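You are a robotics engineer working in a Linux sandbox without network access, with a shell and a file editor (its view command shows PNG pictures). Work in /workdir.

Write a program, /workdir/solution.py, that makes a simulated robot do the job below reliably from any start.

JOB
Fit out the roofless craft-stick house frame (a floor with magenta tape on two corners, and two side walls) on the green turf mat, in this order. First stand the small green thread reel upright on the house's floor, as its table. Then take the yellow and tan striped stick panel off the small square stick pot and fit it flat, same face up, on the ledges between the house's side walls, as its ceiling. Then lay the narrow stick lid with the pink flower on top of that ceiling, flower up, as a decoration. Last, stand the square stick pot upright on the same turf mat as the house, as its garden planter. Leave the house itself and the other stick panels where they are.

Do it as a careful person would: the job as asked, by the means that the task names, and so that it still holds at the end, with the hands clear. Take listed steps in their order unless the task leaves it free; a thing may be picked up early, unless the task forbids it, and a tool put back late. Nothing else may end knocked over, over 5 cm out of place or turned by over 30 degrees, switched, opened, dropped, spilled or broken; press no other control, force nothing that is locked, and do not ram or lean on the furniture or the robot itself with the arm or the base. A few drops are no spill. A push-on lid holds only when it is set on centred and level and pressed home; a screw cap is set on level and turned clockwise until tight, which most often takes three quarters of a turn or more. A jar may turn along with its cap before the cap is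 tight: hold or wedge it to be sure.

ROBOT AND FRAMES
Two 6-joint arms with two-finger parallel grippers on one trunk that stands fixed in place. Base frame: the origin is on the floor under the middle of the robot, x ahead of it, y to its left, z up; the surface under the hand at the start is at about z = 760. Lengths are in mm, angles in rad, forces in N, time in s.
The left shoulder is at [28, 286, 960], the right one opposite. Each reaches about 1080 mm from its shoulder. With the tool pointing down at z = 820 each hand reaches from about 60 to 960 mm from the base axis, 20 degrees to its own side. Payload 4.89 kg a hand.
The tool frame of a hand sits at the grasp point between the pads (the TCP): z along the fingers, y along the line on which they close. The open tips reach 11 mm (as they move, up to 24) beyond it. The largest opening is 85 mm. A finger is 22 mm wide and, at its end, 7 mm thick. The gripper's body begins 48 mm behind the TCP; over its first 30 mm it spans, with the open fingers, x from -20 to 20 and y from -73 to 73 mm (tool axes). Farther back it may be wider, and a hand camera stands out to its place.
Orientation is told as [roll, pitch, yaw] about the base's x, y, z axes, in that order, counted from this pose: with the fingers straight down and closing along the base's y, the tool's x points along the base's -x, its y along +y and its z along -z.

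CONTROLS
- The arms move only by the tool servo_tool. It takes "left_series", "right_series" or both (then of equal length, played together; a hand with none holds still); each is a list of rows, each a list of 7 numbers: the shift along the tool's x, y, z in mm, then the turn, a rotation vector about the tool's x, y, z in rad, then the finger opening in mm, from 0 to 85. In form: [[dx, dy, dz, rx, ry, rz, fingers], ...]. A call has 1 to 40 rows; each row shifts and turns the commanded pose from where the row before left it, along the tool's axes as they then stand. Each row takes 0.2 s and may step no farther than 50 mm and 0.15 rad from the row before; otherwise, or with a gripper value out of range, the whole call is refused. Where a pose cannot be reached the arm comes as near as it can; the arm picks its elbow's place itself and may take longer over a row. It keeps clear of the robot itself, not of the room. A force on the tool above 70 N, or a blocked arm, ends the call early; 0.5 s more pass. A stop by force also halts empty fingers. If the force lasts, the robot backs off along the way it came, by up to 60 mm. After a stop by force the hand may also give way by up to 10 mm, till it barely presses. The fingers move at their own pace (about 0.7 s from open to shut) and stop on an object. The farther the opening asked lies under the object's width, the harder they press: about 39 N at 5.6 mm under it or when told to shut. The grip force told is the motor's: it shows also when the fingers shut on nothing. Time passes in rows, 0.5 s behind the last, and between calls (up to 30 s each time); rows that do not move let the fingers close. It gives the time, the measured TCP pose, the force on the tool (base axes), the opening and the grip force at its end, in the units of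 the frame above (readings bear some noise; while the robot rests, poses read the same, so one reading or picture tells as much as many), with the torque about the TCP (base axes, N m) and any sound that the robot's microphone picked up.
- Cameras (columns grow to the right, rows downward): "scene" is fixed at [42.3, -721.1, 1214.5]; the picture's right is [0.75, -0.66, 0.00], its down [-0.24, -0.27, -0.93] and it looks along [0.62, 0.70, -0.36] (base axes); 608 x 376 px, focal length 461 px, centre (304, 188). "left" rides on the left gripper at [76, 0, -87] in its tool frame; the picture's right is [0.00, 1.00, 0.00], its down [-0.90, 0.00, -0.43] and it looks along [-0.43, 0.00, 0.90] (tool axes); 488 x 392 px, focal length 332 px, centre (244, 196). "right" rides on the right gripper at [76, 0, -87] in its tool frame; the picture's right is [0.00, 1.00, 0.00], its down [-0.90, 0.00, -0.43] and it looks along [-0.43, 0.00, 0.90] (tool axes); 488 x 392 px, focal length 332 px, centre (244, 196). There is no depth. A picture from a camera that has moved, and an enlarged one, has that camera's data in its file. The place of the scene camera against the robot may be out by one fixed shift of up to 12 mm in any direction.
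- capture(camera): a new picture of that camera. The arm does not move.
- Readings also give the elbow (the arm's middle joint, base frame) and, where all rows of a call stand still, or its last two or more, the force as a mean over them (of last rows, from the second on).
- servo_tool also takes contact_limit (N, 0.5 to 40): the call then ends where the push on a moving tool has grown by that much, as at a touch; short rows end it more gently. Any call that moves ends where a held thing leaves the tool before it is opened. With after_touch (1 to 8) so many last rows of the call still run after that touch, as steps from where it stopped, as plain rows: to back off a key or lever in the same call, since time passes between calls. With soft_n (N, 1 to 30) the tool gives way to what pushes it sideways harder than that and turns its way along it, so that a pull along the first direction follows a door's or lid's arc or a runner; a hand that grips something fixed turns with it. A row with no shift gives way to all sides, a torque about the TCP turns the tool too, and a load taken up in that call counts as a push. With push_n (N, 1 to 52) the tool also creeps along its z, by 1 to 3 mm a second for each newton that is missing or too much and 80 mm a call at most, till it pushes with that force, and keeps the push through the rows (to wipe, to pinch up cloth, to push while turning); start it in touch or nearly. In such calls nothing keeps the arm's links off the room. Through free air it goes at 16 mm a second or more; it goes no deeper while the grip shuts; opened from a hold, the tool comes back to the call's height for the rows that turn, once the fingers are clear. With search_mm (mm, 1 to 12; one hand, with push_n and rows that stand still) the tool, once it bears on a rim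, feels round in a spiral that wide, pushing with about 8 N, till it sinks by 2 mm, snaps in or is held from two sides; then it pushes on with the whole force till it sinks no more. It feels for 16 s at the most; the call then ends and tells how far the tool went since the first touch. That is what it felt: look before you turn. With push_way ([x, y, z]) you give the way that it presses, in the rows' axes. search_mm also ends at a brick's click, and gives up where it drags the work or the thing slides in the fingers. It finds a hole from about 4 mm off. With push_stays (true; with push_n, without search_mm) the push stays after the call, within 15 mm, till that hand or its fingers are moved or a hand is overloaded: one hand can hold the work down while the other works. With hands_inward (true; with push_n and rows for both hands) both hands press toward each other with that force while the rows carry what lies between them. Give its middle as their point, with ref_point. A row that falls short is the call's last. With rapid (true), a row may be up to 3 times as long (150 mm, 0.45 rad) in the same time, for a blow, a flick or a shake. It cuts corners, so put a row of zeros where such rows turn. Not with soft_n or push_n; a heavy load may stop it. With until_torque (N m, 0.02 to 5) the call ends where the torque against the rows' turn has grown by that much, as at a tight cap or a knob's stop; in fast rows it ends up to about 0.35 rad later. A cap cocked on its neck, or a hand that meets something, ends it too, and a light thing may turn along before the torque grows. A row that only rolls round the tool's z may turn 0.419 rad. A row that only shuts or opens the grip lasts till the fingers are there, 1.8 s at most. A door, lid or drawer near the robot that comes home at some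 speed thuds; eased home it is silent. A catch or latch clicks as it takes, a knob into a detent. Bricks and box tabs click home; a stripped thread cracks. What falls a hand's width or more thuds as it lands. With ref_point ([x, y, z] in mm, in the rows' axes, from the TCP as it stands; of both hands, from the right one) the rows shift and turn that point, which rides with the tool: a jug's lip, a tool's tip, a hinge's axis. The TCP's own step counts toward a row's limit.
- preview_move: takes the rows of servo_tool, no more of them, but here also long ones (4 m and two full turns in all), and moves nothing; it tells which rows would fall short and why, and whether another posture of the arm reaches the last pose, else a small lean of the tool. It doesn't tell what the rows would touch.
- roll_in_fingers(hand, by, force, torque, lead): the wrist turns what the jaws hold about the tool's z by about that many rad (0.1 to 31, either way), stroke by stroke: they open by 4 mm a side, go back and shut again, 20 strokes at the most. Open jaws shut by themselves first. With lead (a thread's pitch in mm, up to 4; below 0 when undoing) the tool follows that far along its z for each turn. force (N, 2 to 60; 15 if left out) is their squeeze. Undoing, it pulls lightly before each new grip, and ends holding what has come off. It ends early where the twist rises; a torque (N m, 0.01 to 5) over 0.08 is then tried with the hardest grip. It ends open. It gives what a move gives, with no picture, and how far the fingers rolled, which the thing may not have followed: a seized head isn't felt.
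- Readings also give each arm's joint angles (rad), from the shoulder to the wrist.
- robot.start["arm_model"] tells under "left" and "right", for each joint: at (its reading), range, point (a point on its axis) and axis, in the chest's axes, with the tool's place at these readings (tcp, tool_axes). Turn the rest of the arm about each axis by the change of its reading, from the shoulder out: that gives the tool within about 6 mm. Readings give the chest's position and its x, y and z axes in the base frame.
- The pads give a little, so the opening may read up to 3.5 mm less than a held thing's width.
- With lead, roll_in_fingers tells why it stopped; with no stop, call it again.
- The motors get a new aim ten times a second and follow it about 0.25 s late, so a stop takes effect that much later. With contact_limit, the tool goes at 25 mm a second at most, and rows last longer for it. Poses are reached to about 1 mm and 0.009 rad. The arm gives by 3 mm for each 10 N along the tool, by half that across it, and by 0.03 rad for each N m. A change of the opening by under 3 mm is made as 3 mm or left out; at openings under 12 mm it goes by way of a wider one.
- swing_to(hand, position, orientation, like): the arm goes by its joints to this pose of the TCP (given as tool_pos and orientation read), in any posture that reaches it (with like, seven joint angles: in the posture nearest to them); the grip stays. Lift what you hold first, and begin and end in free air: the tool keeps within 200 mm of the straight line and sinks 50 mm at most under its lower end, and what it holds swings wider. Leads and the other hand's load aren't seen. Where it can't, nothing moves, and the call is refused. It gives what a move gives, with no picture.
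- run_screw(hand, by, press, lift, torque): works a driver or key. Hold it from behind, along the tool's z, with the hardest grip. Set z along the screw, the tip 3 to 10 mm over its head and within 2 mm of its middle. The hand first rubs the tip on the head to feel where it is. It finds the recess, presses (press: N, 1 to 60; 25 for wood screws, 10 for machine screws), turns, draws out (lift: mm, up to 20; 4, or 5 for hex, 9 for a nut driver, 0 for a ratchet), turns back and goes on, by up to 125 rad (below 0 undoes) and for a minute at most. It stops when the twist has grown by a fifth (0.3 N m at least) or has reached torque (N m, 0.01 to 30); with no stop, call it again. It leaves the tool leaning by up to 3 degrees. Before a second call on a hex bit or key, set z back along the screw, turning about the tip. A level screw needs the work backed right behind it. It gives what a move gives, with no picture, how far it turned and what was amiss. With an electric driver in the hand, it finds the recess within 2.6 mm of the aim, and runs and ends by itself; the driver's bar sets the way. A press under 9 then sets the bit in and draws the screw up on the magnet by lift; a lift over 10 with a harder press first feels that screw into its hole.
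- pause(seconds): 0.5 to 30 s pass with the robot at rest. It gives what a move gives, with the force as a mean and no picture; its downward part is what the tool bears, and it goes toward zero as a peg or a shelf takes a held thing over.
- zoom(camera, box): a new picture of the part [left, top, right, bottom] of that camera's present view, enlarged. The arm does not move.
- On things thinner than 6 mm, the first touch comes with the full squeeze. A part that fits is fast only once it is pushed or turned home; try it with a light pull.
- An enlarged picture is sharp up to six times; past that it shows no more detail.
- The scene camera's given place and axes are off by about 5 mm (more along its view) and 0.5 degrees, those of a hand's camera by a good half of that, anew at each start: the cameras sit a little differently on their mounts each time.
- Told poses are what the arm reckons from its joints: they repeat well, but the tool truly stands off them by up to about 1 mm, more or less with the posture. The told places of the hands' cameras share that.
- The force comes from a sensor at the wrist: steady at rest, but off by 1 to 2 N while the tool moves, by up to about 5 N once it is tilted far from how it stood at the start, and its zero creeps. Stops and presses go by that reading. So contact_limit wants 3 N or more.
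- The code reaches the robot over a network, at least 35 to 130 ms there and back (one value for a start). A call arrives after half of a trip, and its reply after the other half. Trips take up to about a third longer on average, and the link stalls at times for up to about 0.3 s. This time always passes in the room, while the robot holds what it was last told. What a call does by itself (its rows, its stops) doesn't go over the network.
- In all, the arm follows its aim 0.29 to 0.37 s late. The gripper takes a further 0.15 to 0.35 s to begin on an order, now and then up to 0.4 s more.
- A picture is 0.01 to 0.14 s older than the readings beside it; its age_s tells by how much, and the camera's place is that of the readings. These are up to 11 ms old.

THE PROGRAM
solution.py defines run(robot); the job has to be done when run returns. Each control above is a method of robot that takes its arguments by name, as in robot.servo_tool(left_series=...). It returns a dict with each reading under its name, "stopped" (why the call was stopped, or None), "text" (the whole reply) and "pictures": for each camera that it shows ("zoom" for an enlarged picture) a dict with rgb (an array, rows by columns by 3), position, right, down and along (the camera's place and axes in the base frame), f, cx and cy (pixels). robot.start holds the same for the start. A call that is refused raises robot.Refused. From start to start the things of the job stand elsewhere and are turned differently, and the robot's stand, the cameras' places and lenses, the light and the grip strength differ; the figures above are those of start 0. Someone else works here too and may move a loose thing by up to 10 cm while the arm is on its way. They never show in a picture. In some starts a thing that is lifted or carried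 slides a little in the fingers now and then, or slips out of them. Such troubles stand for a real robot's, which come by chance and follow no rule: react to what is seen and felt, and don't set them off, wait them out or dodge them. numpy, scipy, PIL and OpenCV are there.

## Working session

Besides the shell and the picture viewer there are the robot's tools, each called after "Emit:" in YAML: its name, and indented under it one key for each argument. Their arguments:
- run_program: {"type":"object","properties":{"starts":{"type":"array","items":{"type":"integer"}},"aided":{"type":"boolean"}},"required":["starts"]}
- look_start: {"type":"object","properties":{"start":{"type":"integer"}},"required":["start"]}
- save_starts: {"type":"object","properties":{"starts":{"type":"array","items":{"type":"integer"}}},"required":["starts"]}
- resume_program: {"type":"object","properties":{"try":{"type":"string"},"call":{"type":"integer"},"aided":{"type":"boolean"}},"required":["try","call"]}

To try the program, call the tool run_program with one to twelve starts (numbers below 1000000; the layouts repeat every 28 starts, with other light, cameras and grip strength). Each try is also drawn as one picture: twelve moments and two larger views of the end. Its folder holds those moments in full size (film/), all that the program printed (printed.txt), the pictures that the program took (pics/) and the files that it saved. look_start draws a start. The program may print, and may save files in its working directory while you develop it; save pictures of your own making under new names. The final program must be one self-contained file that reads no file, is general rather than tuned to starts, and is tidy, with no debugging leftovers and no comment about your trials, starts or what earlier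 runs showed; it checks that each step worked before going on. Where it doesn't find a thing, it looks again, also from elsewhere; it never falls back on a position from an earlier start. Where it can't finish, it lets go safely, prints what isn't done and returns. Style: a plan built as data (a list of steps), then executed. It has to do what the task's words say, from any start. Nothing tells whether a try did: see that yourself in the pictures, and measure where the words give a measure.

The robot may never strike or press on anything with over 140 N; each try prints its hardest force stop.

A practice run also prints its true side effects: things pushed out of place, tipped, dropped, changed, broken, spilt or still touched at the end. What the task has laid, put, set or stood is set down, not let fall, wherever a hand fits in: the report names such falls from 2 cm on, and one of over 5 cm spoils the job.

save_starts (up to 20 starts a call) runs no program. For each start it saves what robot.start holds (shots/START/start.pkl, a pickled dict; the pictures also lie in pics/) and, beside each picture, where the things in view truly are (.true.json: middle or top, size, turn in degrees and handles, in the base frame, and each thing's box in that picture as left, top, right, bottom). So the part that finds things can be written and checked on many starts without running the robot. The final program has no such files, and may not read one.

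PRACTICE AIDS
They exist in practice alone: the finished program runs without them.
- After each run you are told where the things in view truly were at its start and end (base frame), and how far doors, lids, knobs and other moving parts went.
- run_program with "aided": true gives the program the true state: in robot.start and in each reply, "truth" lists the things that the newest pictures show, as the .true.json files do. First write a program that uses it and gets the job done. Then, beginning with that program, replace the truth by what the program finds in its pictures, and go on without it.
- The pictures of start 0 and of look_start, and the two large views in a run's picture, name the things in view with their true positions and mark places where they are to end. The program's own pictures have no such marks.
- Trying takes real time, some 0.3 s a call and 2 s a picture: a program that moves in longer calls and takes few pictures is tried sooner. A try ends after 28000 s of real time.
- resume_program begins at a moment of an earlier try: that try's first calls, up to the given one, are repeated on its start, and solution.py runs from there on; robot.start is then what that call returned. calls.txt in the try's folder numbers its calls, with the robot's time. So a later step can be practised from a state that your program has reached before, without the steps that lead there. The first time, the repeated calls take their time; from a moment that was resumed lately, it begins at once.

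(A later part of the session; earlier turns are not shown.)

View /workdir/view/a.png

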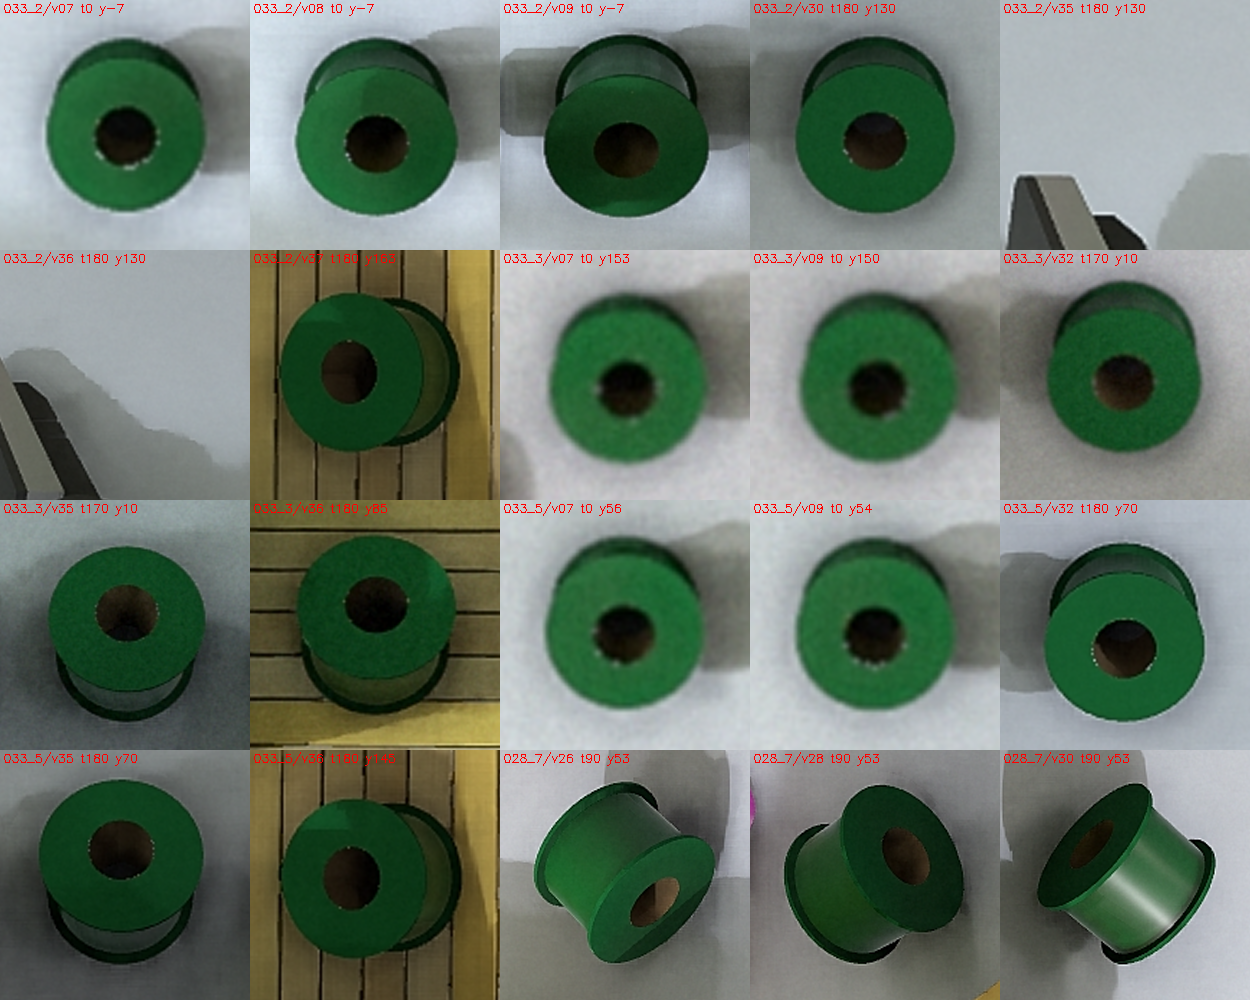

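```bash
cd /workdir && wc -l src/*.py && cat src/10_base.py src/30_hand.py
```

```text
   85 src/10_base.py
  172 src/20_vision.py
  138 src/25_things.py
  258 src/30_hand.py
  444 src/40_steps.py
 1097 total
"""Fit out the craft-stick house: reel on its floor, panel on its ledges, lid on the panel, pot on the mat."""
import itertools
import math
from collections import namedtuple
from contextlib import suppress

import cv2
import numpy as np
from scipy import ndimage, optimize
from scipy.spatial.transform import Rotation

rad = math.radians
UP = np.array([0.0, 0.0, 1.0])
TOOL_DOWN = np.diag([-1.0, 1.0, -1.0])


class Trouble(Exception):
    """A step did not go as it should; the message says how."""


# ---------------------------------------------------------------- geometry

def turn(vector):
    return Rotation.from_rotvec(vector).as_matrix()


def turn_vector(matrix):
    return Rotation.from_matrix(matrix).as_rotvec()


def yawed(angle):
    return turn([0.0, 0.0, angle])


def wrap(angle, period=2 * math.pi):
    return (angle + period / 2) % period - period / 2


def squared_up(matrix):
    u, _, v = np.linalg.svd(matrix)
    return u @ v


class Pose:
    """A rigid frame: origin p and axes R. Called on points, it maps them into its parent frame."""

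    def __init__(self, p=(0, 0, 0), R=np.eye(3)):
        self.p, self.R = np.array(p, float), np.array(R, float)

    def __call__(self, points):
        return np.asarray(points, float) @ self.R.T + self.p

    def __matmul__(self, other):
        return Pose(self(other.p), self.R @ other.R)

    def __add__(self, shift):
        return Pose(self.p + shift, self.R)

    def inverse(self):
        return Pose(-self.R.T @ self.p, self.R.T)

    def moved(self, x=0.0, y=0.0, z=0.0):
        """This frame shifted along its own axes."""
        return Pose(self([x, y, z]), self.R)

    @property
    def yaw(self):
        return math.atan2(self.R[1, 0], self.R[0, 0])

    @property
    def tilt(self):
        return math.acos(np.clip(self.R[2, 2], -1, 1))

    def level(self):
        return Pose(self.p, yawed(self.yaw))


def pointing(heading, dip, roll=math.pi):
    """Tool axes with the fingers toward `heading`, `dip` under the horizon; roll pi puts the camera on top."""
    return yawed(heading) @ turn([0.0, dip - math.pi / 2, 0.0]) @ TOOL_DOWN @ yawed(roll)


def tip_reach(opening):
    """How far the finger tips stand beyond the TCP; they swing on 57.5 mm links."""
    return math.sqrt(57.5 ** 2 - (opening / 2 - 5.7) ** 2) - 33.0


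# ---------------------------------------------------------------- arms

WRIST_UNDER = (0.3, 0.4, 0.0, 1.5, 2.5, 1.57, 0.0)      # the posture with the longest reach
WRIST_OVER = (0.3, 0.4, 0.0, 1.5, -0.2, -1.57, 0.0)     # keeps the wrist off the table under a flat tool
CAMERA_MOUNT = Pose([76, 0, -87], squared_up(np.array([[0, -0.902, -0.431], [1, 0, 0], [0, -0.431, 0.902]])))
SAFE_Z = 960.0
PARKING = np.array([500.0, 540.0, 1080.0])

# Points on the open gripper, its camera and the wrist, in the tool's frame.
HAND_HULL = np.r_[block((-11, 11), (-38, -30, 30, 38), (21, 10, 0, -10)),
                  block((-14, 14), (-60, -45, -30, 30, 45, 60), (-20, -35)),
                  block((-20, 20), range(-72, 73, 18), (-48, -63, -78)),
                  block((-40, 40), range(-40, 41, 20), (-100, -130, -160, -200)),
                  block((60, 95), (-25, 0, 25), (-75, -105))]


def camera_pose(target, distance, heading, dip, roll):
    """The tool pose from which the hand's camera looks at `target` along that heading and dip."""
    camera = pointing(heading, dip, roll) @ yawed(math.pi / 2)
    return Pose(np.asarray(target) - distance * camera[:, 2], camera) @ CAMERA_MOUNT.inverse()


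class Kinematics:
    """The arm model that the robot tells at the start."""

    JOINTS = [0, 1, 3, 4, 5, 6]

    def __init__(self, start, name):
        model = start["arm_model"][name]
        chest = Pose(start["chest position"], squared_up(np.array(start["chest axes"]).T))
        self.zero = np.array(model["at"])
        self.limits = np.array(model["range"])
        self.limits[3, 0] = 0.3
        self.points = chest(model["point"])
        self.axes = np.array(model["axis"]) @ chest.R.T
        self.tool = chest @ Pose(model["tcp"], squared_up(np.array(model["tool_axes"]).T))

    def forward(self, q):
        """The tool's pose, and a point and the axis of each joint."""
        frame, points, axes = Pose(), [], []
        for j in self.JOINTS:
            points.append(frame(self.points[j]))
            axes.append(frame.R @ self.axes[j])
            spin = cv2.Rodrigues(self.axes[j] * (q[j] - self.zero[j]))[0]
            frame = frame @ Pose(self.points[j] - spin @ self.points[j], spin)
        return frame @ self.tool, np.array(points), np.array(axes)

    def solve(self, goal, seed, free_roll=False, spare=0.04):
        """Joint angles near `seed` that reach `goal` and stay `spare` inside their limits, or None."""
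        q = np.array(seed, float)
        for _ in range(40):
            tool, points, axes = self.forward(q)
            miss = np.r_[(goal.p - tool.p) / 300, turn_vector(goal.R @ tool.R.T)]
            if np.abs(miss).max() < 1e-3:
                break
            jacobian = np.r_[np.cross(axes, tool.p - points).T / 300, axes.T]
            step = np.linalg.solve(jacobian.T @ jacobian + 1e-3 * np.eye(6), jacobian.T @ miss)
            q[self.JOINTS] += step * min(1.0, 0.4 / np.abs(step).max())
            q[3] = max(q[3], 0.1)
        else:
            return None
        if free_roll:
            q[6] = wrap(q[6])
        inside = (q > self.limits[:, 0] + spare) & (q < self.limits[:, 1] - spare)
        same_wrist = q[5] * np.sign(seed[5]) > 0.2 + spare
        outer = np.r_[points[3:], [tool.p]][:, :2]
        off_trunk = np.linalg.norm(outer, axis=1).min() > 220 + 200 * spare
        off_mount = (np.linalg.norm(outer - points[0, :2], axis=1) - [180, 180, 250, 180]).min() > 200 * spare
        off_table = points[:, 2].min() > TABLE_Z + 60
        return q if inside[self.JOINTS].all() and same_wrist and off_trunk and off_mount and off_table else None

    def line(self, start, q, goal, stride=40.0, spare=0.04):
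        """Poses on a straight line to `goal`, yawing whichever way round the wrist allows, and the last angles."""
        twist = Rotation.from_matrix(goal.R @ start.R.T).as_quat()
        short_way = wrap(2 * math.atan2(twist[2], twist[3]))
        for yaw in (short_way, short_way - math.copysign(2 * math.pi, short_way)):
            rest = turn_vector(start.R.T @ yawed(-yaw) @ goal.R)
            count = math.ceil(max(np.linalg.norm(goal.p - start.p) / stride,
                                  (abs(yaw) + np.linalg.norm(rest)) / 0.13, 1))
            poses, angles = [], q
            for t in np.arange(1, count + 1) / count:
                poses.append(Pose(start.p + t * (goal.p - start.p), yawed(t * yaw) @ start.R @ turn(t * rest)))
                angles = self.solve(poses[-1], angles, spare=spare)
                if angles is None:
                    break
            else:
                return poses, angles
        return None, None

    def can_follow(self, poses, posture):
        """Joint angles at the first of these poses if straight lines through them all can be run, else None."""
        first = q = self.solve(poses[0], posture, free_roll=True, spare=0.1)
        for start, goal in zip(poses, poses[1:]):
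            if q is not None:
                q = self.line(start, q, goal, stride=80.0, spare=0.1)[1]
        return None if q is None else first


class Hand:
    """One arm with its gripper and camera."""

    def __init__(self, robot, name):
        self.robot, self.name = robot, name
        self.side = 1 if name == "left" else -1
        self.arm = Kinematics(robot.start, name)
        self.reading = robot.start
        self.aim = self.pose
        self.opening = 85.0
        self.white = None
        self.mount, self.mount_clarity = CAMERA_MOUNT, 0.3

    @property
    def pose(self):
        angles = self.reading[self.name + "_orientation"]
        return Pose(self.reading[self.name + "_tool_pos"], Rotation.from_euler("xyz", angles).as_matrix() @ TOOL_DOWN)

    @property
    def joints(self):
        return np.array(self.reading[self.name + "_joint angles"])

    @property
    def width(self):
        return self.reading[self.name + "_width"]

    def _play(self, poses, openings, **options):
        """Send the tool through these poses. Tells why it stopped early, or None."""
        rows, last = [], self.aim
        for pose, opening in zip(poses, openings):
            step = last.inverse() @ pose
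            rows.append([float(v) for v in (*step.p, *turn_vector(step.R), opening)])
            last = pose
        for first in range(0, len(rows), 40):
            self.reading = self.robot.servo_tool(**{self.name + "_series": rows[first:first + 40]}, **options)
            if self.reading["stopped"]:
                self.aim = self.pose
                return self.reading["stopped"]
        self.aim = last
        return None

    def _confirm(self, goal, stopped):
        miss = goal.inverse() @ self.pose
        if stopped or np.linalg.norm(miss.p) > 6 or np.linalg.norm(turn_vector(miss.R)) > 0.05:
            self.aim = self.pose
            raise Trouble(f"the {self.name} hand did not get where it was sent ({stopped or 'it fell short'})")
        self.aim = goal @ Pose(0.25 * miss.p, turn(0.25 * turn_vector(miss.R)))

    def move(self, goal, opening=None, stride=40.0, **options):
        """Go straight to `goal`, `stride` mm a row."""
        poses, _ = self.arm.line(self.aim, self.joints, goal, stride)
        if poses is None:
            raise Trouble(f"the {self.name} arm has no straight way to its next pose")
        if opening is not None:
            self.opening = opening
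        self._confirm(goal, self._play(poses, [self.opening] * len(poses), **options))

    def lower(self, depth):
        """Sink by `depth` at most, till something is touched. Tells whether it was."""
        count = math.ceil(depth / 1.5)
        start = self.aim
        poses = [start + UP * (-depth * k / count) for k in range(1, count + 1)]
        stopped = self._play(poses, [self.opening] * count, contact_limit=3)
        self.aim = Pose(self.aim.p, start.R)
        return stopped is not None

    def fingers(self, *openings, press=0):
        """Step the fingers through these openings, bearing down with `press` N meanwhile."""
        options = {"push_n": press, "push_way": (self.aim.R.T @ -UP).tolist()} if press else {}
        self.opening = openings[-1]
        self._play([self.aim] * len(openings), openings, **options)
        if press:
            self.aim = Pose(self.pose.p, self.aim.R)

    def wait(self, seconds):
        self.reading = self.robot.pause(seconds=seconds)

    def swing(self, goal, joints):
        angles = Rotation.from_matrix(goal.R @ TOOL_DOWN).as_euler("xyz")
        self.reading = self.robot.swing_to(hand=self.name, position=goal.p.tolist(), orientation=angles.tolist(),
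                                           like=[float(v) for v in joints])
        self._confirm(goal, self.reading["stopped"])

    def cross(self, goal, joints):
        """Go through free air to `goal`: straight if the wrist allows, once unwound; else draw back and swing."""
        unwind = joints[6] - self.joints[6]
        if abs(unwind) > 2.5:
            way_round = np.sign(self.arm.axes[6] @ self.arm.tool.R[:, 2])
            poses = [self.aim @ Pose(R=yawed(way_round * angle)) for angle in np.linspace(0, unwind, 17)[1:]]
            self._confirm(poses[-1], self._play(poses, [self.opening] * len(poses)))
        if self.arm.line(self.aim, self.joints, goal)[0] is None:
            with suppress(Trouble):
                self.move(self.aim + (PARKING * [1, self.side, 1] - self.aim.p) / 2)
        if self.arm.line(self.aim, self.joints, goal)[0] is None:
            self.swing(goal, joints)
        self.move(goal)

    def travel(self, goal, joints):
        """Go up, across and down to `goal` in the posture of `joints`. The posture is changed out at the side."""
        if self.aim.p[2] < SAFE_Z - 5:
            self.move(self.aim + UP * (SAFE_Z - self.aim.p[2]))
        if self.joints[5] * joints[5] < 0:
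            self.park()
            self.swing(*self.parking(joints))
        if goal.p[2] < SAFE_Z:
            self.cross(goal + UP * (SAFE_Z - goal.p[2]), joints)
            self.move(goal)
        else:
            self.cross(goal, joints)

    def parking(self, joints):
        """A pose out of the way in the posture of `joints`, and its joint angles."""
        posture, axes = (WRIST_UNDER, pointing(0, rad(80), 0)) if joints[5] > 0 else (WRIST_OVER, pointing(0, rad(35)))
        pose = Pose(PARKING * [1, self.side, 1], axes)
        return pose, self.arm.solve(pose, posture, free_roll=True)

    def park(self):
        pose, joints = self.parking(self.joints)
        if np.linalg.norm(pose.p - self.aim.p) > 5:
            self.travel(pose, joints)

    def face(self, target, distance, heading, dip, rolls, postures=(WRIST_UNDER, WRIST_OVER)):
        """Bring the camera to look at `target`, with the roll and posture that are nearest. Tells whether it can."""
        goals = [camera_pose(target, distance, heading, dip, roll) for roll in rolls]
        ways = [(goal, self.arm.solve(goal, posture, free_roll=True, spare=0.1)) for goal in goals for posture in postures]
        ways = [(goal, joints) for goal, joints in ways if joints is not None]
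        if ways:
            self.travel(*min(ways, key=lambda way: abs(way[1] - self.joints).sum()))
        return bool(ways)

    def _view(self, picture):
        return View(picture, self.pose @ self.mount, self.white, map(self.pose, finger_solids(self.width)))

    def view(self):
        return self._view(self.robot.capture(camera=self.name)["pictures"][self.name])

    def close_up(self, target, half):
        """An enlarged view of what lies within `half` mm of `target`."""
        lens = self.robot.start["pictures"][self.name]
        size = np.array(lens["rgb"].shape[1::-1])
        local = (self.pose @ self.mount).inverse()(target)
        reach = size * min(half * lens["f"] / local[2] / size[1], 0.5)
        centre = np.clip([lens["cx"], lens["cy"]] + lens["f"] * local[:2] / local[2], reach, size - reach)
        box = [int(v) for v in (*(centre - reach), *(centre + reach))]
        return self._view(self.robot.zoom(camera=self.name, box=box)["pictures"]["zoom"])

    def overview(self, y):
        """A view straight down on the table. The white paper gives the colour balance, the fingers the mount."""
        if not self.face([520, y, TABLE_Z], 460, 0, math.pi / 2, [0], [WRIST_UNDER]):
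            raise Trouble(f"the {self.name} hand cannot get over the table")
        picture = self.robot.capture(camera=self.name)["pictures"][self.name]
        if self.white is None:
            pixels = picture["rgb"].reshape(-1, 3).astype(float)
            self.white = np.median(pixels[pixels.sum(axis=1) > np.median(pixels.sum(axis=1))], axis=0)
        clarity, mount = mount_from_fingers(View(picture, CAMERA_MOUNT, self.white), self.width)
        if clarity > self.mount_clarity:
            self.mount, self.mount_clarity = mount, clarity
        return self._view(picture)
```

```bash
cd /workdir && cat src/40_steps.py
```

```text
# ---------------------------------------------------------------- the work

OVERVIEWS = {"right": (-150, -300), "left": (210, 60)}      # where across the table each hand looks down
HOUSE_LOOKOUTS = ((30, 50), (130, 45), (-70, 45))           # y and dip for a first look beyond the table
INSPECTIONS = ((260, 0, 65), (260, -20, 58), (300, 0, 80), (280, 15, 58))   # distance, heading and dip
ROLLS = np.radians([0, 90, 180, 270])
LOOK_FROM = 90.0                # how high over its way in the hand halts for a look
PITCH_HEADING = rad(-65)        # across the right arm, so that its wrist can pitch the tool from flat to flat
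TABLE_CELLS = grid(np.arange(100, 900, 4.0), np.arange(-600, 600, 4.0), [TABLE_Z]).reshape(200, 300, 3)

# One way to do an errand: `turn` is the thing's symmetry that the grip is taken with.
Way = namedtuple("Way", "hand turn grip joints")
Load = namedtuple("Load", "hand errand trail")


def apart(thing, pose, other):
    """How far the thing's corners lie from each other in these two poses."""
    return np.linalg.norm(pose(thing.solid) - other(thing.solid), axis=1).max()


def intrusion(points, pose, solid, margin=8.0):
    """How deep these points lie in or under the box about this solid."""
    local = pose.inverse()(points)
    return max(0.0, np.c_[solid.max(axis=0) - local, (local - solid.min(axis=0))[:, :2]].min(axis=1).max() + margin)


class Job:
    """What has been seen so far, and the actions that the plan is made of."""

    def __init__(self, robot):
        self.hands = {name: Hand(robot, name) for name in OVERVIEWS}
        self.left, self.right = self.hands["left"], self.hands["right"]
        self.house = None
        self.clutter = None
        self.places = {}        # by name: things that are at rest, with their poses
        self.goals = {}         # by name: where things that have been brought to the house ought to be
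        self.load = None
        self.choice = None      # the way of taking a thing that was chosen last
        self.failed = []        # the choices that ended in trouble

    def make_room(self, hand):
        (self.right if hand is self.left else self.left).park()

    # ---- looking

    def scan_table(self):
        """Views of the whole table. Notes which parts of it are bare."""
        views = [hand.overview(y) for hand in self.hands.values() for y in OVERVIEWS[hand.name]]
        paper = np.array([view.sample(PAPER, view.project(TABLE_CELLS)) for view in views])
        bare = (np.nansum(paper, axis=0) + 0.05) / (np.isfinite(paper).sum(axis=0) + 0.1)
        self.clutter = ndimage.gaussian_filter(1 - bare, 2)
        return views

    def survey(self, errands):
        views = self.scan_table()
        for errand in errands:
            match = best_match([errand.thing], [(view, errand.level) for view in views])
            if match:
                self.places[errand.thing.name] = match

    def find_house(self):
        """Find the house from afar, then measure it from in front."""
        self.make_room(self.left)
        for y, dip in HOUSE_LOOKOUTS:
            if not self.left.face([880, y, TABLE_Z + 100], 420, rad(-10), rad(dip), [0]):
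                continue
            rough = spot_house(self.left.view())
            if rough and self.left.face(rough([-20, 0, 30]), 280, rough.yaw, rad(50), [math.pi], [WRIST_OVER]):
                self.house = spot_house(self.left.close_up(rough([-20, 0, 30]), 95))
                if self.house:
                    return
        raise Trouble("the house is not to be seen")

    def mat_view(self, y):
        self.make_room(self.left)
        if not self.left.face(self.house([-110, y, -FLOOR_OVER_MAT]), 330, rad(-10), rad(62), [0]):
            raise Trouble("the mat is out of reach")
        return self.left.view()

    def search(self, errand):
        """Look for the thing on the table, the mat and the house's floor. Gives how it lies there, and its pose."""
        shapes = [errand.thing] + [steps[0].thing for steps in errand.rescues]
        self.left.park()
        sights = [(view, errand.level) for view in self.scan_table()]
        view, mat, floor = self.mat_view(0), self.house([-130, 0, -FLOOR_OVER_MAT]), self.house([-10, 0, 0])
        match = best_match(shapes, sights + [(view, mat[2], mat, 170), (view, floor[2], floor, 55)])
        if match:
            place = match[1].p
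            eye = self.left if place[1] > 0 else self.right
            self.make_room(eye)
            if eye.face(place, 240, 0, rad(70), ROLLS, [WRIST_UNDER]):
                match = best_match(shapes, [(eye.close_up(place + 20 * UP, 85), place[2], place, 60)])
        if not match:
            raise Trouble(f"the {errand.thing.name} is not to be seen")
        return match

    def in_place(self, errand, eye):
        """Whether the thing is seen where it ought to be, from any of a few sides."""
        self.make_room(eye)
        goal = self.goals[errand.thing.name]
        for distance, heading, dip in INSPECTIONS:
            if eye.face(goal.p, distance, self.house.yaw + eye.side * rad(heading), rad(dip), ROLLS):
                pose = sight(eye.close_up(goal.p, 90), errand.placed, goal, 80)
                if pose and (abs(self.house.R.T @ (pose.p - goal.p))[:2] < errand.tolerance).all():
                    self.places[errand.thing.name] = errand.thing, pose
                    return True
        return False

    # ---- goals, in the house's frame

    def floor_spot(self):
        """A little toward the front, so that the gripper's body stays outside the walls."""
        return Pose([-21, 0, 0])

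    def ledges(self):
        """Post the right hand above the house to watch the panel go in, and measure the house from there."""
        self.make_room(self.right)
        if not any(self.right.face(self.house([-55, 0, 60]), 290, self.house.yaw, rad(dip), [math.pi / 2], [WRIST_UNDER])
                   for dip in (75, 68, 60)):
            raise Trouble("the right hand cannot get above the house")
        view = self.right.close_up(self.house.p, 75)
        house = refine(view, HOUSE_EDGES, self.house, reaches=(6, 4, 3, 2.5))
        if agreement(view, HOUSE_EDGES, house) < 0.3:
            self.find_house()
            raise Trouble("the house was not where it had been")
        self.house = house
        return self.ceiling_spot()

    def ceiling_spot(self):
        return Pose([0, 0, CEILING_OVER_FLOOR])

    def turf_spot(self):
        """The place with the most free turf about it, in front of the house and rather off its doorway."""
        view = self.mat_view(60)
        cells = grid(np.arange(-200, 0, 2.0), np.arange(-200, 200, 2.0), [-FLOOR_OVER_MAT])
        turf = view.sample(TURF, view.project(self.house(cells))) > 0.5
        room = 2 * ndimage.distance_transform_edt(np.pad(turf.reshape(100, 200), 1))[1:-1, 1:-1].ravel()
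        best = (room - 0.05 * abs(cells[:, 1] - 100)).argmax()
        if room[best] < 40:
            raise Trouble("no free turf is to be seen in front of the house")
        return Pose(cells[best])

    def bare_spot(self):
        """A place on the table with room for the hand to either side, where a thing can be pitched over."""
        middle = Pose([520, -40, TABLE_Z], yawed(PITCH_HEADING))
        tools = [Pose([0, 0, 20], pointing(heading, rad(dip))) for heading, dip in ((0, 22), (0, 90), (math.pi, 27))]
        best = min(grid(range(-80, 81, 20), range(-160, 141, 20), [0]),
                   key=lambda shift: sum(self.crowding(middle @ tool + shift) for tool in tools) + np.linalg.norm(shift) / 50)
        return self.house.inverse() @ (middle + best)

    # ---- carrying

    def crowding(self, tool):
        """How much the hand in this pose would be among other things."""
        points = tool(HAND_HULL)
        cells = (points - TABLE_CELLS[0, 0])[:, :2].T / 4
        clutter = ndimage.map_coordinates(self.clutter, cells, order=1) @ ramp(points[:, 2] - TABLE_Z, 90, 10)
        solids = [(pose, thing.solid) for thing, pose in self.places.values()]
        solids += [(self.house, solid) for solid in HOUSE_SOLIDS]
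        return clutter + 15 * sum(intrusion(points, *solid) for solid in solids)

    def route(self, errand, frame, take, put):
        """The tool's poses up to the front of the goal: in steps, so that the thing is never far above a surface."""
        lifted = take + frame.R @ errand.lift
        stops = errand.stops if frame.p[2] < errand.level + 10 else errand.stops[-1:]
        stops = [put + self.house.R @ stop for stop in stops]
        rise = stops[0].p[2] - lifted.p[2]
        return [lifted, lifted + UP * rise if rise > 0 else stops[0] + UP * -rise, *stops]

    def choose(self, errand, pose, goal):
        """The least crowded and least twisted way to take the thing with which the arm also gets to the goal."""
        ways = []
        for (i, name), (k, grip), angle in itertools.product(enumerate(errand.hands), enumerate(errand.grips), errand.turns):
            hand, frame, choice = self.hands[name], pose @ Pose(R=yawed(angle)), (errand.thing.name, name, k, angle)
            take = frame @ grip.take
            twist = abs(wrap(math.atan2(take.R[1, 2], take.R[0, 2]) + 0.3 * hand.side))
            cost = self.crowding(take) + 2 * twist + 20 * i + 2 * k + 10 * self.failed.count(choice)
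            ways.append((cost, choice, Way(hand, Pose(R=yawed(angle)), grip, None)))
        for _, self.choice, way in sorted(ways):
            frame = pose @ way.turn
            take, put = frame @ way.grip.take, goal @ way.grip.hold
            before = take + frame.R @ errand.standoff
            poses = [before + UP * max(SAFE_Z - before.p[2], LOOK_FROM), before, take, *self.route(errand, frame, take, put), put]
            joints = way.hand.arm.can_follow(poses, errand.posture)
            if joints is not None:
                return way._replace(joints=joints)
        raise Trouble(f"no arm can take the {errand.thing.name} where it lies and bring it to its place")

    def approach(self, errand, pose, goal):
        """Bring the open fingers about the thing, looking on the way and following it if it is moved."""
        for _ in range(5):
            way = self.choose(errand, pose, goal)
            if not errand.watched:
                self.make_room(way.hand)
            for stage, standoff in enumerate((errand.standoff + LOOK_FROM * UP, errand.standoff, 0 * UP)):
                frame = pose @ way.turn
                station = frame @ way.grip.take + frame.R @ standoff
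                if stage == 0:
                    way.hand.travel(station, way.joints)
                elif stage == 1:
                    way.hand.move(station, errand.opening, stride=20)
                else:
                    way.hand.move(station, stride=5, contact_limit=10)
                view = way.hand.view()
                seen = sight(view, errand.thing, pose, 160, least=0.3)
                if not seen and stage == 0:
                    raise Trouble(f"the {errand.thing.name} is no longer where it was seen")
                moved = not seen or apart(errand.thing, seen, pose) > (20, 2 * errand.slack, errand.slack)[stage]
                pose = clearest(view, errand.thing, [seen], 0.6) or pose
                if moved:
                    break
            else:
                return way, frame
            if stage == 2:
                way.hand.move(station + frame.R @ errand.standoff, stride=12)
        raise Trouble(f"the {errand.thing.name} does not stay in one place")

    def grasp(self, errand, hand):
        if errand.press:
            hand.lower(12)
        hand.fingers(*errand.closing, press=errand.press)
        if not errand.width[0] < hand.width < errand.width[1]:
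            hand.fingers(errand.opening, errand.opening)
            raise Trouble(f"the fingers did not close on the {errand.thing.name} as they should")
        self.load = Load(hand, errand, [])

    def carry(self, goal, stride=20.0):
        hand, errand, trail = self.load
        trail.append(hand.aim)
        hand.move(goal, stride=stride)
        if hand.width < 0.8 * errand.width[0]:
            raise Trouble(f"the {errand.thing.name} has slipped in the fingers")

    def watch(self, thing, way, hold):
        """The tool's pose in the frame of the held thing, as the right hand's camera sees it."""
        expected = way.hand.pose @ hold.inverse() @ way.turn.inverse()
        pose = sight(self.right.close_up(expected.p, 75), thing, expected.level(), 40, least=0.4)
        if not pose or apart(thing, pose, expected) > 30:
            raise Trouble(f"the {thing.name} is not seen where the hand should hold it")
        return (pose @ way.turn).inverse() @ way.hand.pose

    def set_down(self, errand, way, goal):
        """Bring the held thing in over its goal and lower it till it rests; a watched one till it rests true."""
        hand, hold = way.hand, way.grip.hold
        self.goals[errand.thing.name] = goal @ way.turn.inverse()
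        if errand.watched:
            hold = self.watch(errand.thing, way, hold)
            self.carry(goal @ hold + self.house.R @ errand.stops[-1], 15)
        self.carry(goal @ hold + UP * errand.hover, 15)
        for _ in range(3):
            if errand.watched:
                across = self.watch(errand.placed, way, hold)       # between the walls only the stripes stand out
                hold = Pose([hold.p[0], *across.p[1:]], across.R)
                self.carry(goal @ hold + UP * 7, 5)
            if not hand.lower(hand.aim.p[2] - (goal @ hold).p[2] + 10):
                raise Trouble(f"the {errand.thing.name} came down on nothing")
            if not errand.watched or abs((goal.inverse() @ hand.pose @ self.watch(errand.placed, way, hold).inverse()).p[1]) < 1.2:
                break
            self.carry(hand.aim + UP * 7, 5)
        else:
            raise Trouble(f"the {errand.thing.name} does not settle between the walls")
        self.release(hand.width + 11)
        hand.move(hand.aim + self.house.R @ [-50, 0, 50], 85)

    def release(self, opening):
        hand, self.load = self.load.hand, None
        hand.fingers(opening, opening)
        hand.move(hand.aim.moved(z=-60), stride=12)

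    def bring(self, errand, pose):
        """Take the thing from where it is seen and set it down at the errand's goal. Gives the hand that did it."""
        goal = errand.goal(self)
        goal = self.house @ goal
        way, frame = self.approach(errand, pose, goal)
        self.grasp(errand, way.hand)
        for stop in self.route(errand, frame, way.hand.aim, goal @ way.grip.hold):
            self.carry(stop)
        self.set_down(errand, way, goal)
        return way.hand

    def locate(self, errand):
        """Where the thing lies the right way up. One that has tumbled is turned back first."""
        if errand.thing.name in self.places:
            return self.places.pop(errand.thing.name)[1]
        for _ in range(4):
            thing, pose = self.search(errand)
            if thing is errand.thing:
                return pose
            for step in next(steps for steps in errand.rescues if steps[0].thing is thing):
                self.bring(step, pose)
                pose = self.goals[step.thing.name]
        raise Trouble(f"the {errand.thing.name} does not come to lie the right way up")

    def deliver(self, errand):
        """Take a thing to its place, and see that it is there."""
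        thing, eye = errand.thing, self.right if errand.watched else self.hands[errand.hands[0]]
        if thing.name in self.goals and self.in_place(errand, eye):
            return
        hand = self.bring(errand, self.locate(errand))
        if not self.in_place(errand, eye if errand.watched else hand):
            raise Trouble(f"the {thing.name} is not seen in its place")

    def stand_down(self):
        """Put back what is held, by the way it came, and get both hands clear."""
        if self.load:
            hand, errand, trail = self.load
            hand.wait(1)
            if hand.width > 0.8:
                with suppress(Trouble):
                    for pose in trail[:0:-1]:
                        hand.move(pose, stride=20)
                hand.lower(min(hand.aim.p[2] - (trail[0].p[2] if trail else TABLE_Z) + 3, 250))
                self.release(errand.opening)
            self.load = None
        for hand in sorted(self.hands.values(), key=lambda hand: hand.aim.p[2]):
            with suppress(Trouble):
                if hand.aim.p[2] < SAFE_Z:
                    hand.move(hand.aim.moved(z=-60), stride=12)
            hand.opening = 85.0
            hand.park()


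# ---------------------------------------------------------------- the plan

# The tool's pose in the thing's frame as the fingers close, and once they hold it.
Grip = namedtuple("Grip", "take hold")

Errand = namedtuple("Errand", [
    "thing", "placed",      # how it looks on the table, and at its goal
    "level",                # the height of its frame where it waits
    "hands", "posture",     # who may take it, best first, and with which wrist
    "grips", "turns",       # how it may be taken, best first, and its symmetries
    "standoff", "lift",     # in its frame: where the fingers come from, and where they go first with it
    "slack",                # how far it may be from where the fingers are aimed
    "opening", "closing",   # the fingers' opening on the way in, and the openings they shut by
    "press",                # N with which the tips bear on the table while they shut
    "width",                # the openings that mean a good hold
    "goal",                 # gives its place in the house's frame
    "stops", "hover",       # from its place, along the house's axes: where it passes on the way, and how high it comes in
    "watched",              # whether the other hand's camera guides it in
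    "tolerance",            # how far along and across the house it may end from its goal
    "rescues",              # for each way in which it may tumble, the errands that turn it back up
], defaults=(False, None, ()))


def tips_at(point, axes, opening, beyond):
    """The tool pose whose finger tips, at this opening, reach `beyond` past the point."""
    return Pose(point, axes).moved(z=beyond - tip_reach(opening))


def reel_grip():
    """From the side with a flat tool, which fits in at the house's front."""
    pose = tips_at([0, 0, 15.5], pointing(0, rad(27)), 32, 8)
    return Grip(pose, pose)


def panel_grip():
    """By its faces at the overhanging edge; the lower finger tips it up till it lies along the tool."""
    return Grip(tips_at([-39, 0, 14.8], pointing(0, rad(12), math.pi / 2), 2, 0),
                Pose([-66, 0, -1], pointing(0, 0, math.pi / 2)))


def lid_grip(dip, roll):
    """By its long edges at the end away from the flower, with the tips' lower corners on the table."""
    pose = tips_at([-36, 0, 0], pointing(0, rad(dip), rad(roll)), 52, 0).moved(x=11 if roll else -11)
    return Grip(pose + 5 * UP, pose)


def pot_grip():
    """From above across either pair of its sides, clear of the bow at its near corner."""
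    pose = tips_at([6, 0, 26], pointing(0, rad(70), 0), 62, 5)
    return Grip(pose, pose)


def rescue(thing, points, dips, opening, width, press=0):
    """Two errands: fetch a tumbled thing to a bare spot from above, then pitch it over there, from dip to dip."""
    headings = (0, 180) if press else (0, 180, 90, 270)
    tops = [tips_at(point, pointing(rad(heading), dip), width[1], 0) + 11 * math.cos(dip) * UP
            for dip in np.radians([85, 65]) for point in points for heading in headings]
    fetch = Errand(
        thing, thing, TABLE_Z, ("right", "left"), WRIST_UNDER, [Grip(top, top) for top in tops], (0,),
        standoff=np.array([0, 0, 45]), lift=(0, 0, 25), slack=6, opening=opening, closing=(*range(opening, width[0], -4), 0, 0),
        press=press, width=width, goal=Job.bare_spot, stops=[(0, 0, 62)], hover=12)
    take = tips_at(points[0], pointing(0, rad(dips[0])), width[1], 0).moved(x=11)
    axes = pointing(math.pi, rad(dips[1]), 0)
    pitched = take.inverse()(thing.solid) @ axes.T
    hold = Pose([*-pitched.mean(axis=0)[:2], -pitched[:, 2].min()], axes)
    return fetch, fetch._replace(hands=("right",), grips=[Grip(take, hold)], stops=[(0, 0, 35)], hover=18)


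TIPPED_POT_RESCUE = rescue(TIPPED_POT, [(0, 0, 24)], (48, 48), 85, (38, 78))
POT_RESCUES = [TIPPED_POT_RESCUE, rescue(UPTURNED_POT, [(0, 0, 12)], (48, 48), 85, (51, 78)) + TIPPED_POT_RESCUE[1:]]
REEL_RESCUES = [rescue(TIPPED_REEL, [(0, 0, 4)], (48, 52), 55, (17, 35))]
LID_RESCUES = [rescue(UPTURNED_LID, [(-30, 2, 5), (-5, 2, 5)], (22, 27), 58, (25, 48), press=4)]

LID_GRIPS = [lid_grip(*how) for how in ((75, 180), (70, 180), (65, 180), (75, 0), (65, 0), (60, 180), (55, 180))]
STAND_REEL = Errand(
    REEL, REEL, TABLE_Z, ("left", "right"), WRIST_OVER, [reel_grip()], np.radians(range(-120, 121, 10)),
    standoff=np.array([-40, 0, 40]), lift=(-18, 0, 19), slack=5, opening=60, closing=(44, 36, 0, 0), press=0, width=(28, 35),
    goal=Job.floor_spot, stops=[(-250, 0, -32), (-220, 0, 26)], hover=14, tolerance=(20, 30), rescues=REEL_RESCUES)
FIT_PANEL = Errand(
    PANEL, PANEL_IN_HOUSE, TABLE_Z + PANEL_ON_POT, ("left",), WRIST_OVER, [panel_grip()], (0, math.pi),
    standoff=np.array([-35, 0, 0]), lift=(0, 0, 30), slack=12, opening=54, closing=(46, 38, 30, 22, 14, 0), press=0, width=(1, 6),
    goal=Job.ledges, stops=[(-135, 0, 15)], hover=15, watched=True, tolerance=(15, 4))
LAY_LID = Errand(
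    LID, LID_ON_WOOD, TABLE_Z, ("right", "left"), WRIST_UNDER, LID_GRIPS, (0,),
    standoff=np.array([0, 0, 22]), lift=(0, 0, 25), slack=5, opening=52, closing=(49, 46, 43, 40, 37, 0, 0, 0), press=4,
    width=(38, 44), goal=Job.ceiling_spot, stops=[(-250, 0, -107), (-250, 0, -68), (-130, 0, -68), (-130, 0, 30)], hover=22, tolerance=(42, 40), rescues=LID_RESCUES)
STAND_POT = Errand(
    POT, POT, TABLE_Z, ("left", "right"), WRIST_UNDER, [pot_grip()], np.radians([7, -90, 90, 187]),
    standoff=np.array([0, 0, 55]), lift=(0, 0, 25), slack=7, opening=85, closing=(78, 70, 62, 0, 0), press=0, width=(51, 76),
    goal=Job.turf_spot, stops=[(-125, 0, -52), (-125, 0, 20), (-20, 0, 20)], hover=18, tolerance=(16, 25), rescues=POT_RESCUES)

PLAN = [
    ("look over the table", Job.survey, [STAND_REEL, FIT_PANEL, LAY_LID]),
    ("find the house", Job.find_house),
    ("stand the reel on the house's floor", Job.deliver, STAND_REEL),
    ("fit the panel on the ledges", Job.deliver, FIT_PANEL),
    ("lay the lid on the ceiling", Job.deliver, LAY_LID),
    ("stand the pot on the turf mat", Job.deliver, STAND_POT),
]
ATTEMPTS = 6


def run(robot):
    job = Job(robot)
    for index, (says, action, *details) in enumerate(PLAN):
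        for _ in range(ATTEMPTS):
            try:
                action(job, *details)
                break
            except (Trouble, robot.Refused) as trouble:
                print(f"Could not {says}: {trouble}")
                job.failed.append(job.choice)
                with suppress(Trouble, robot.Refused):
                    job.stand_down()
        else:
            print("Not done: " + "; ".join(step[0] for step in PLAN[index:]))
            return
    with suppress(Trouble, robot.Refused):
        job.stand_down()
    print("All four things are in their places.")
```

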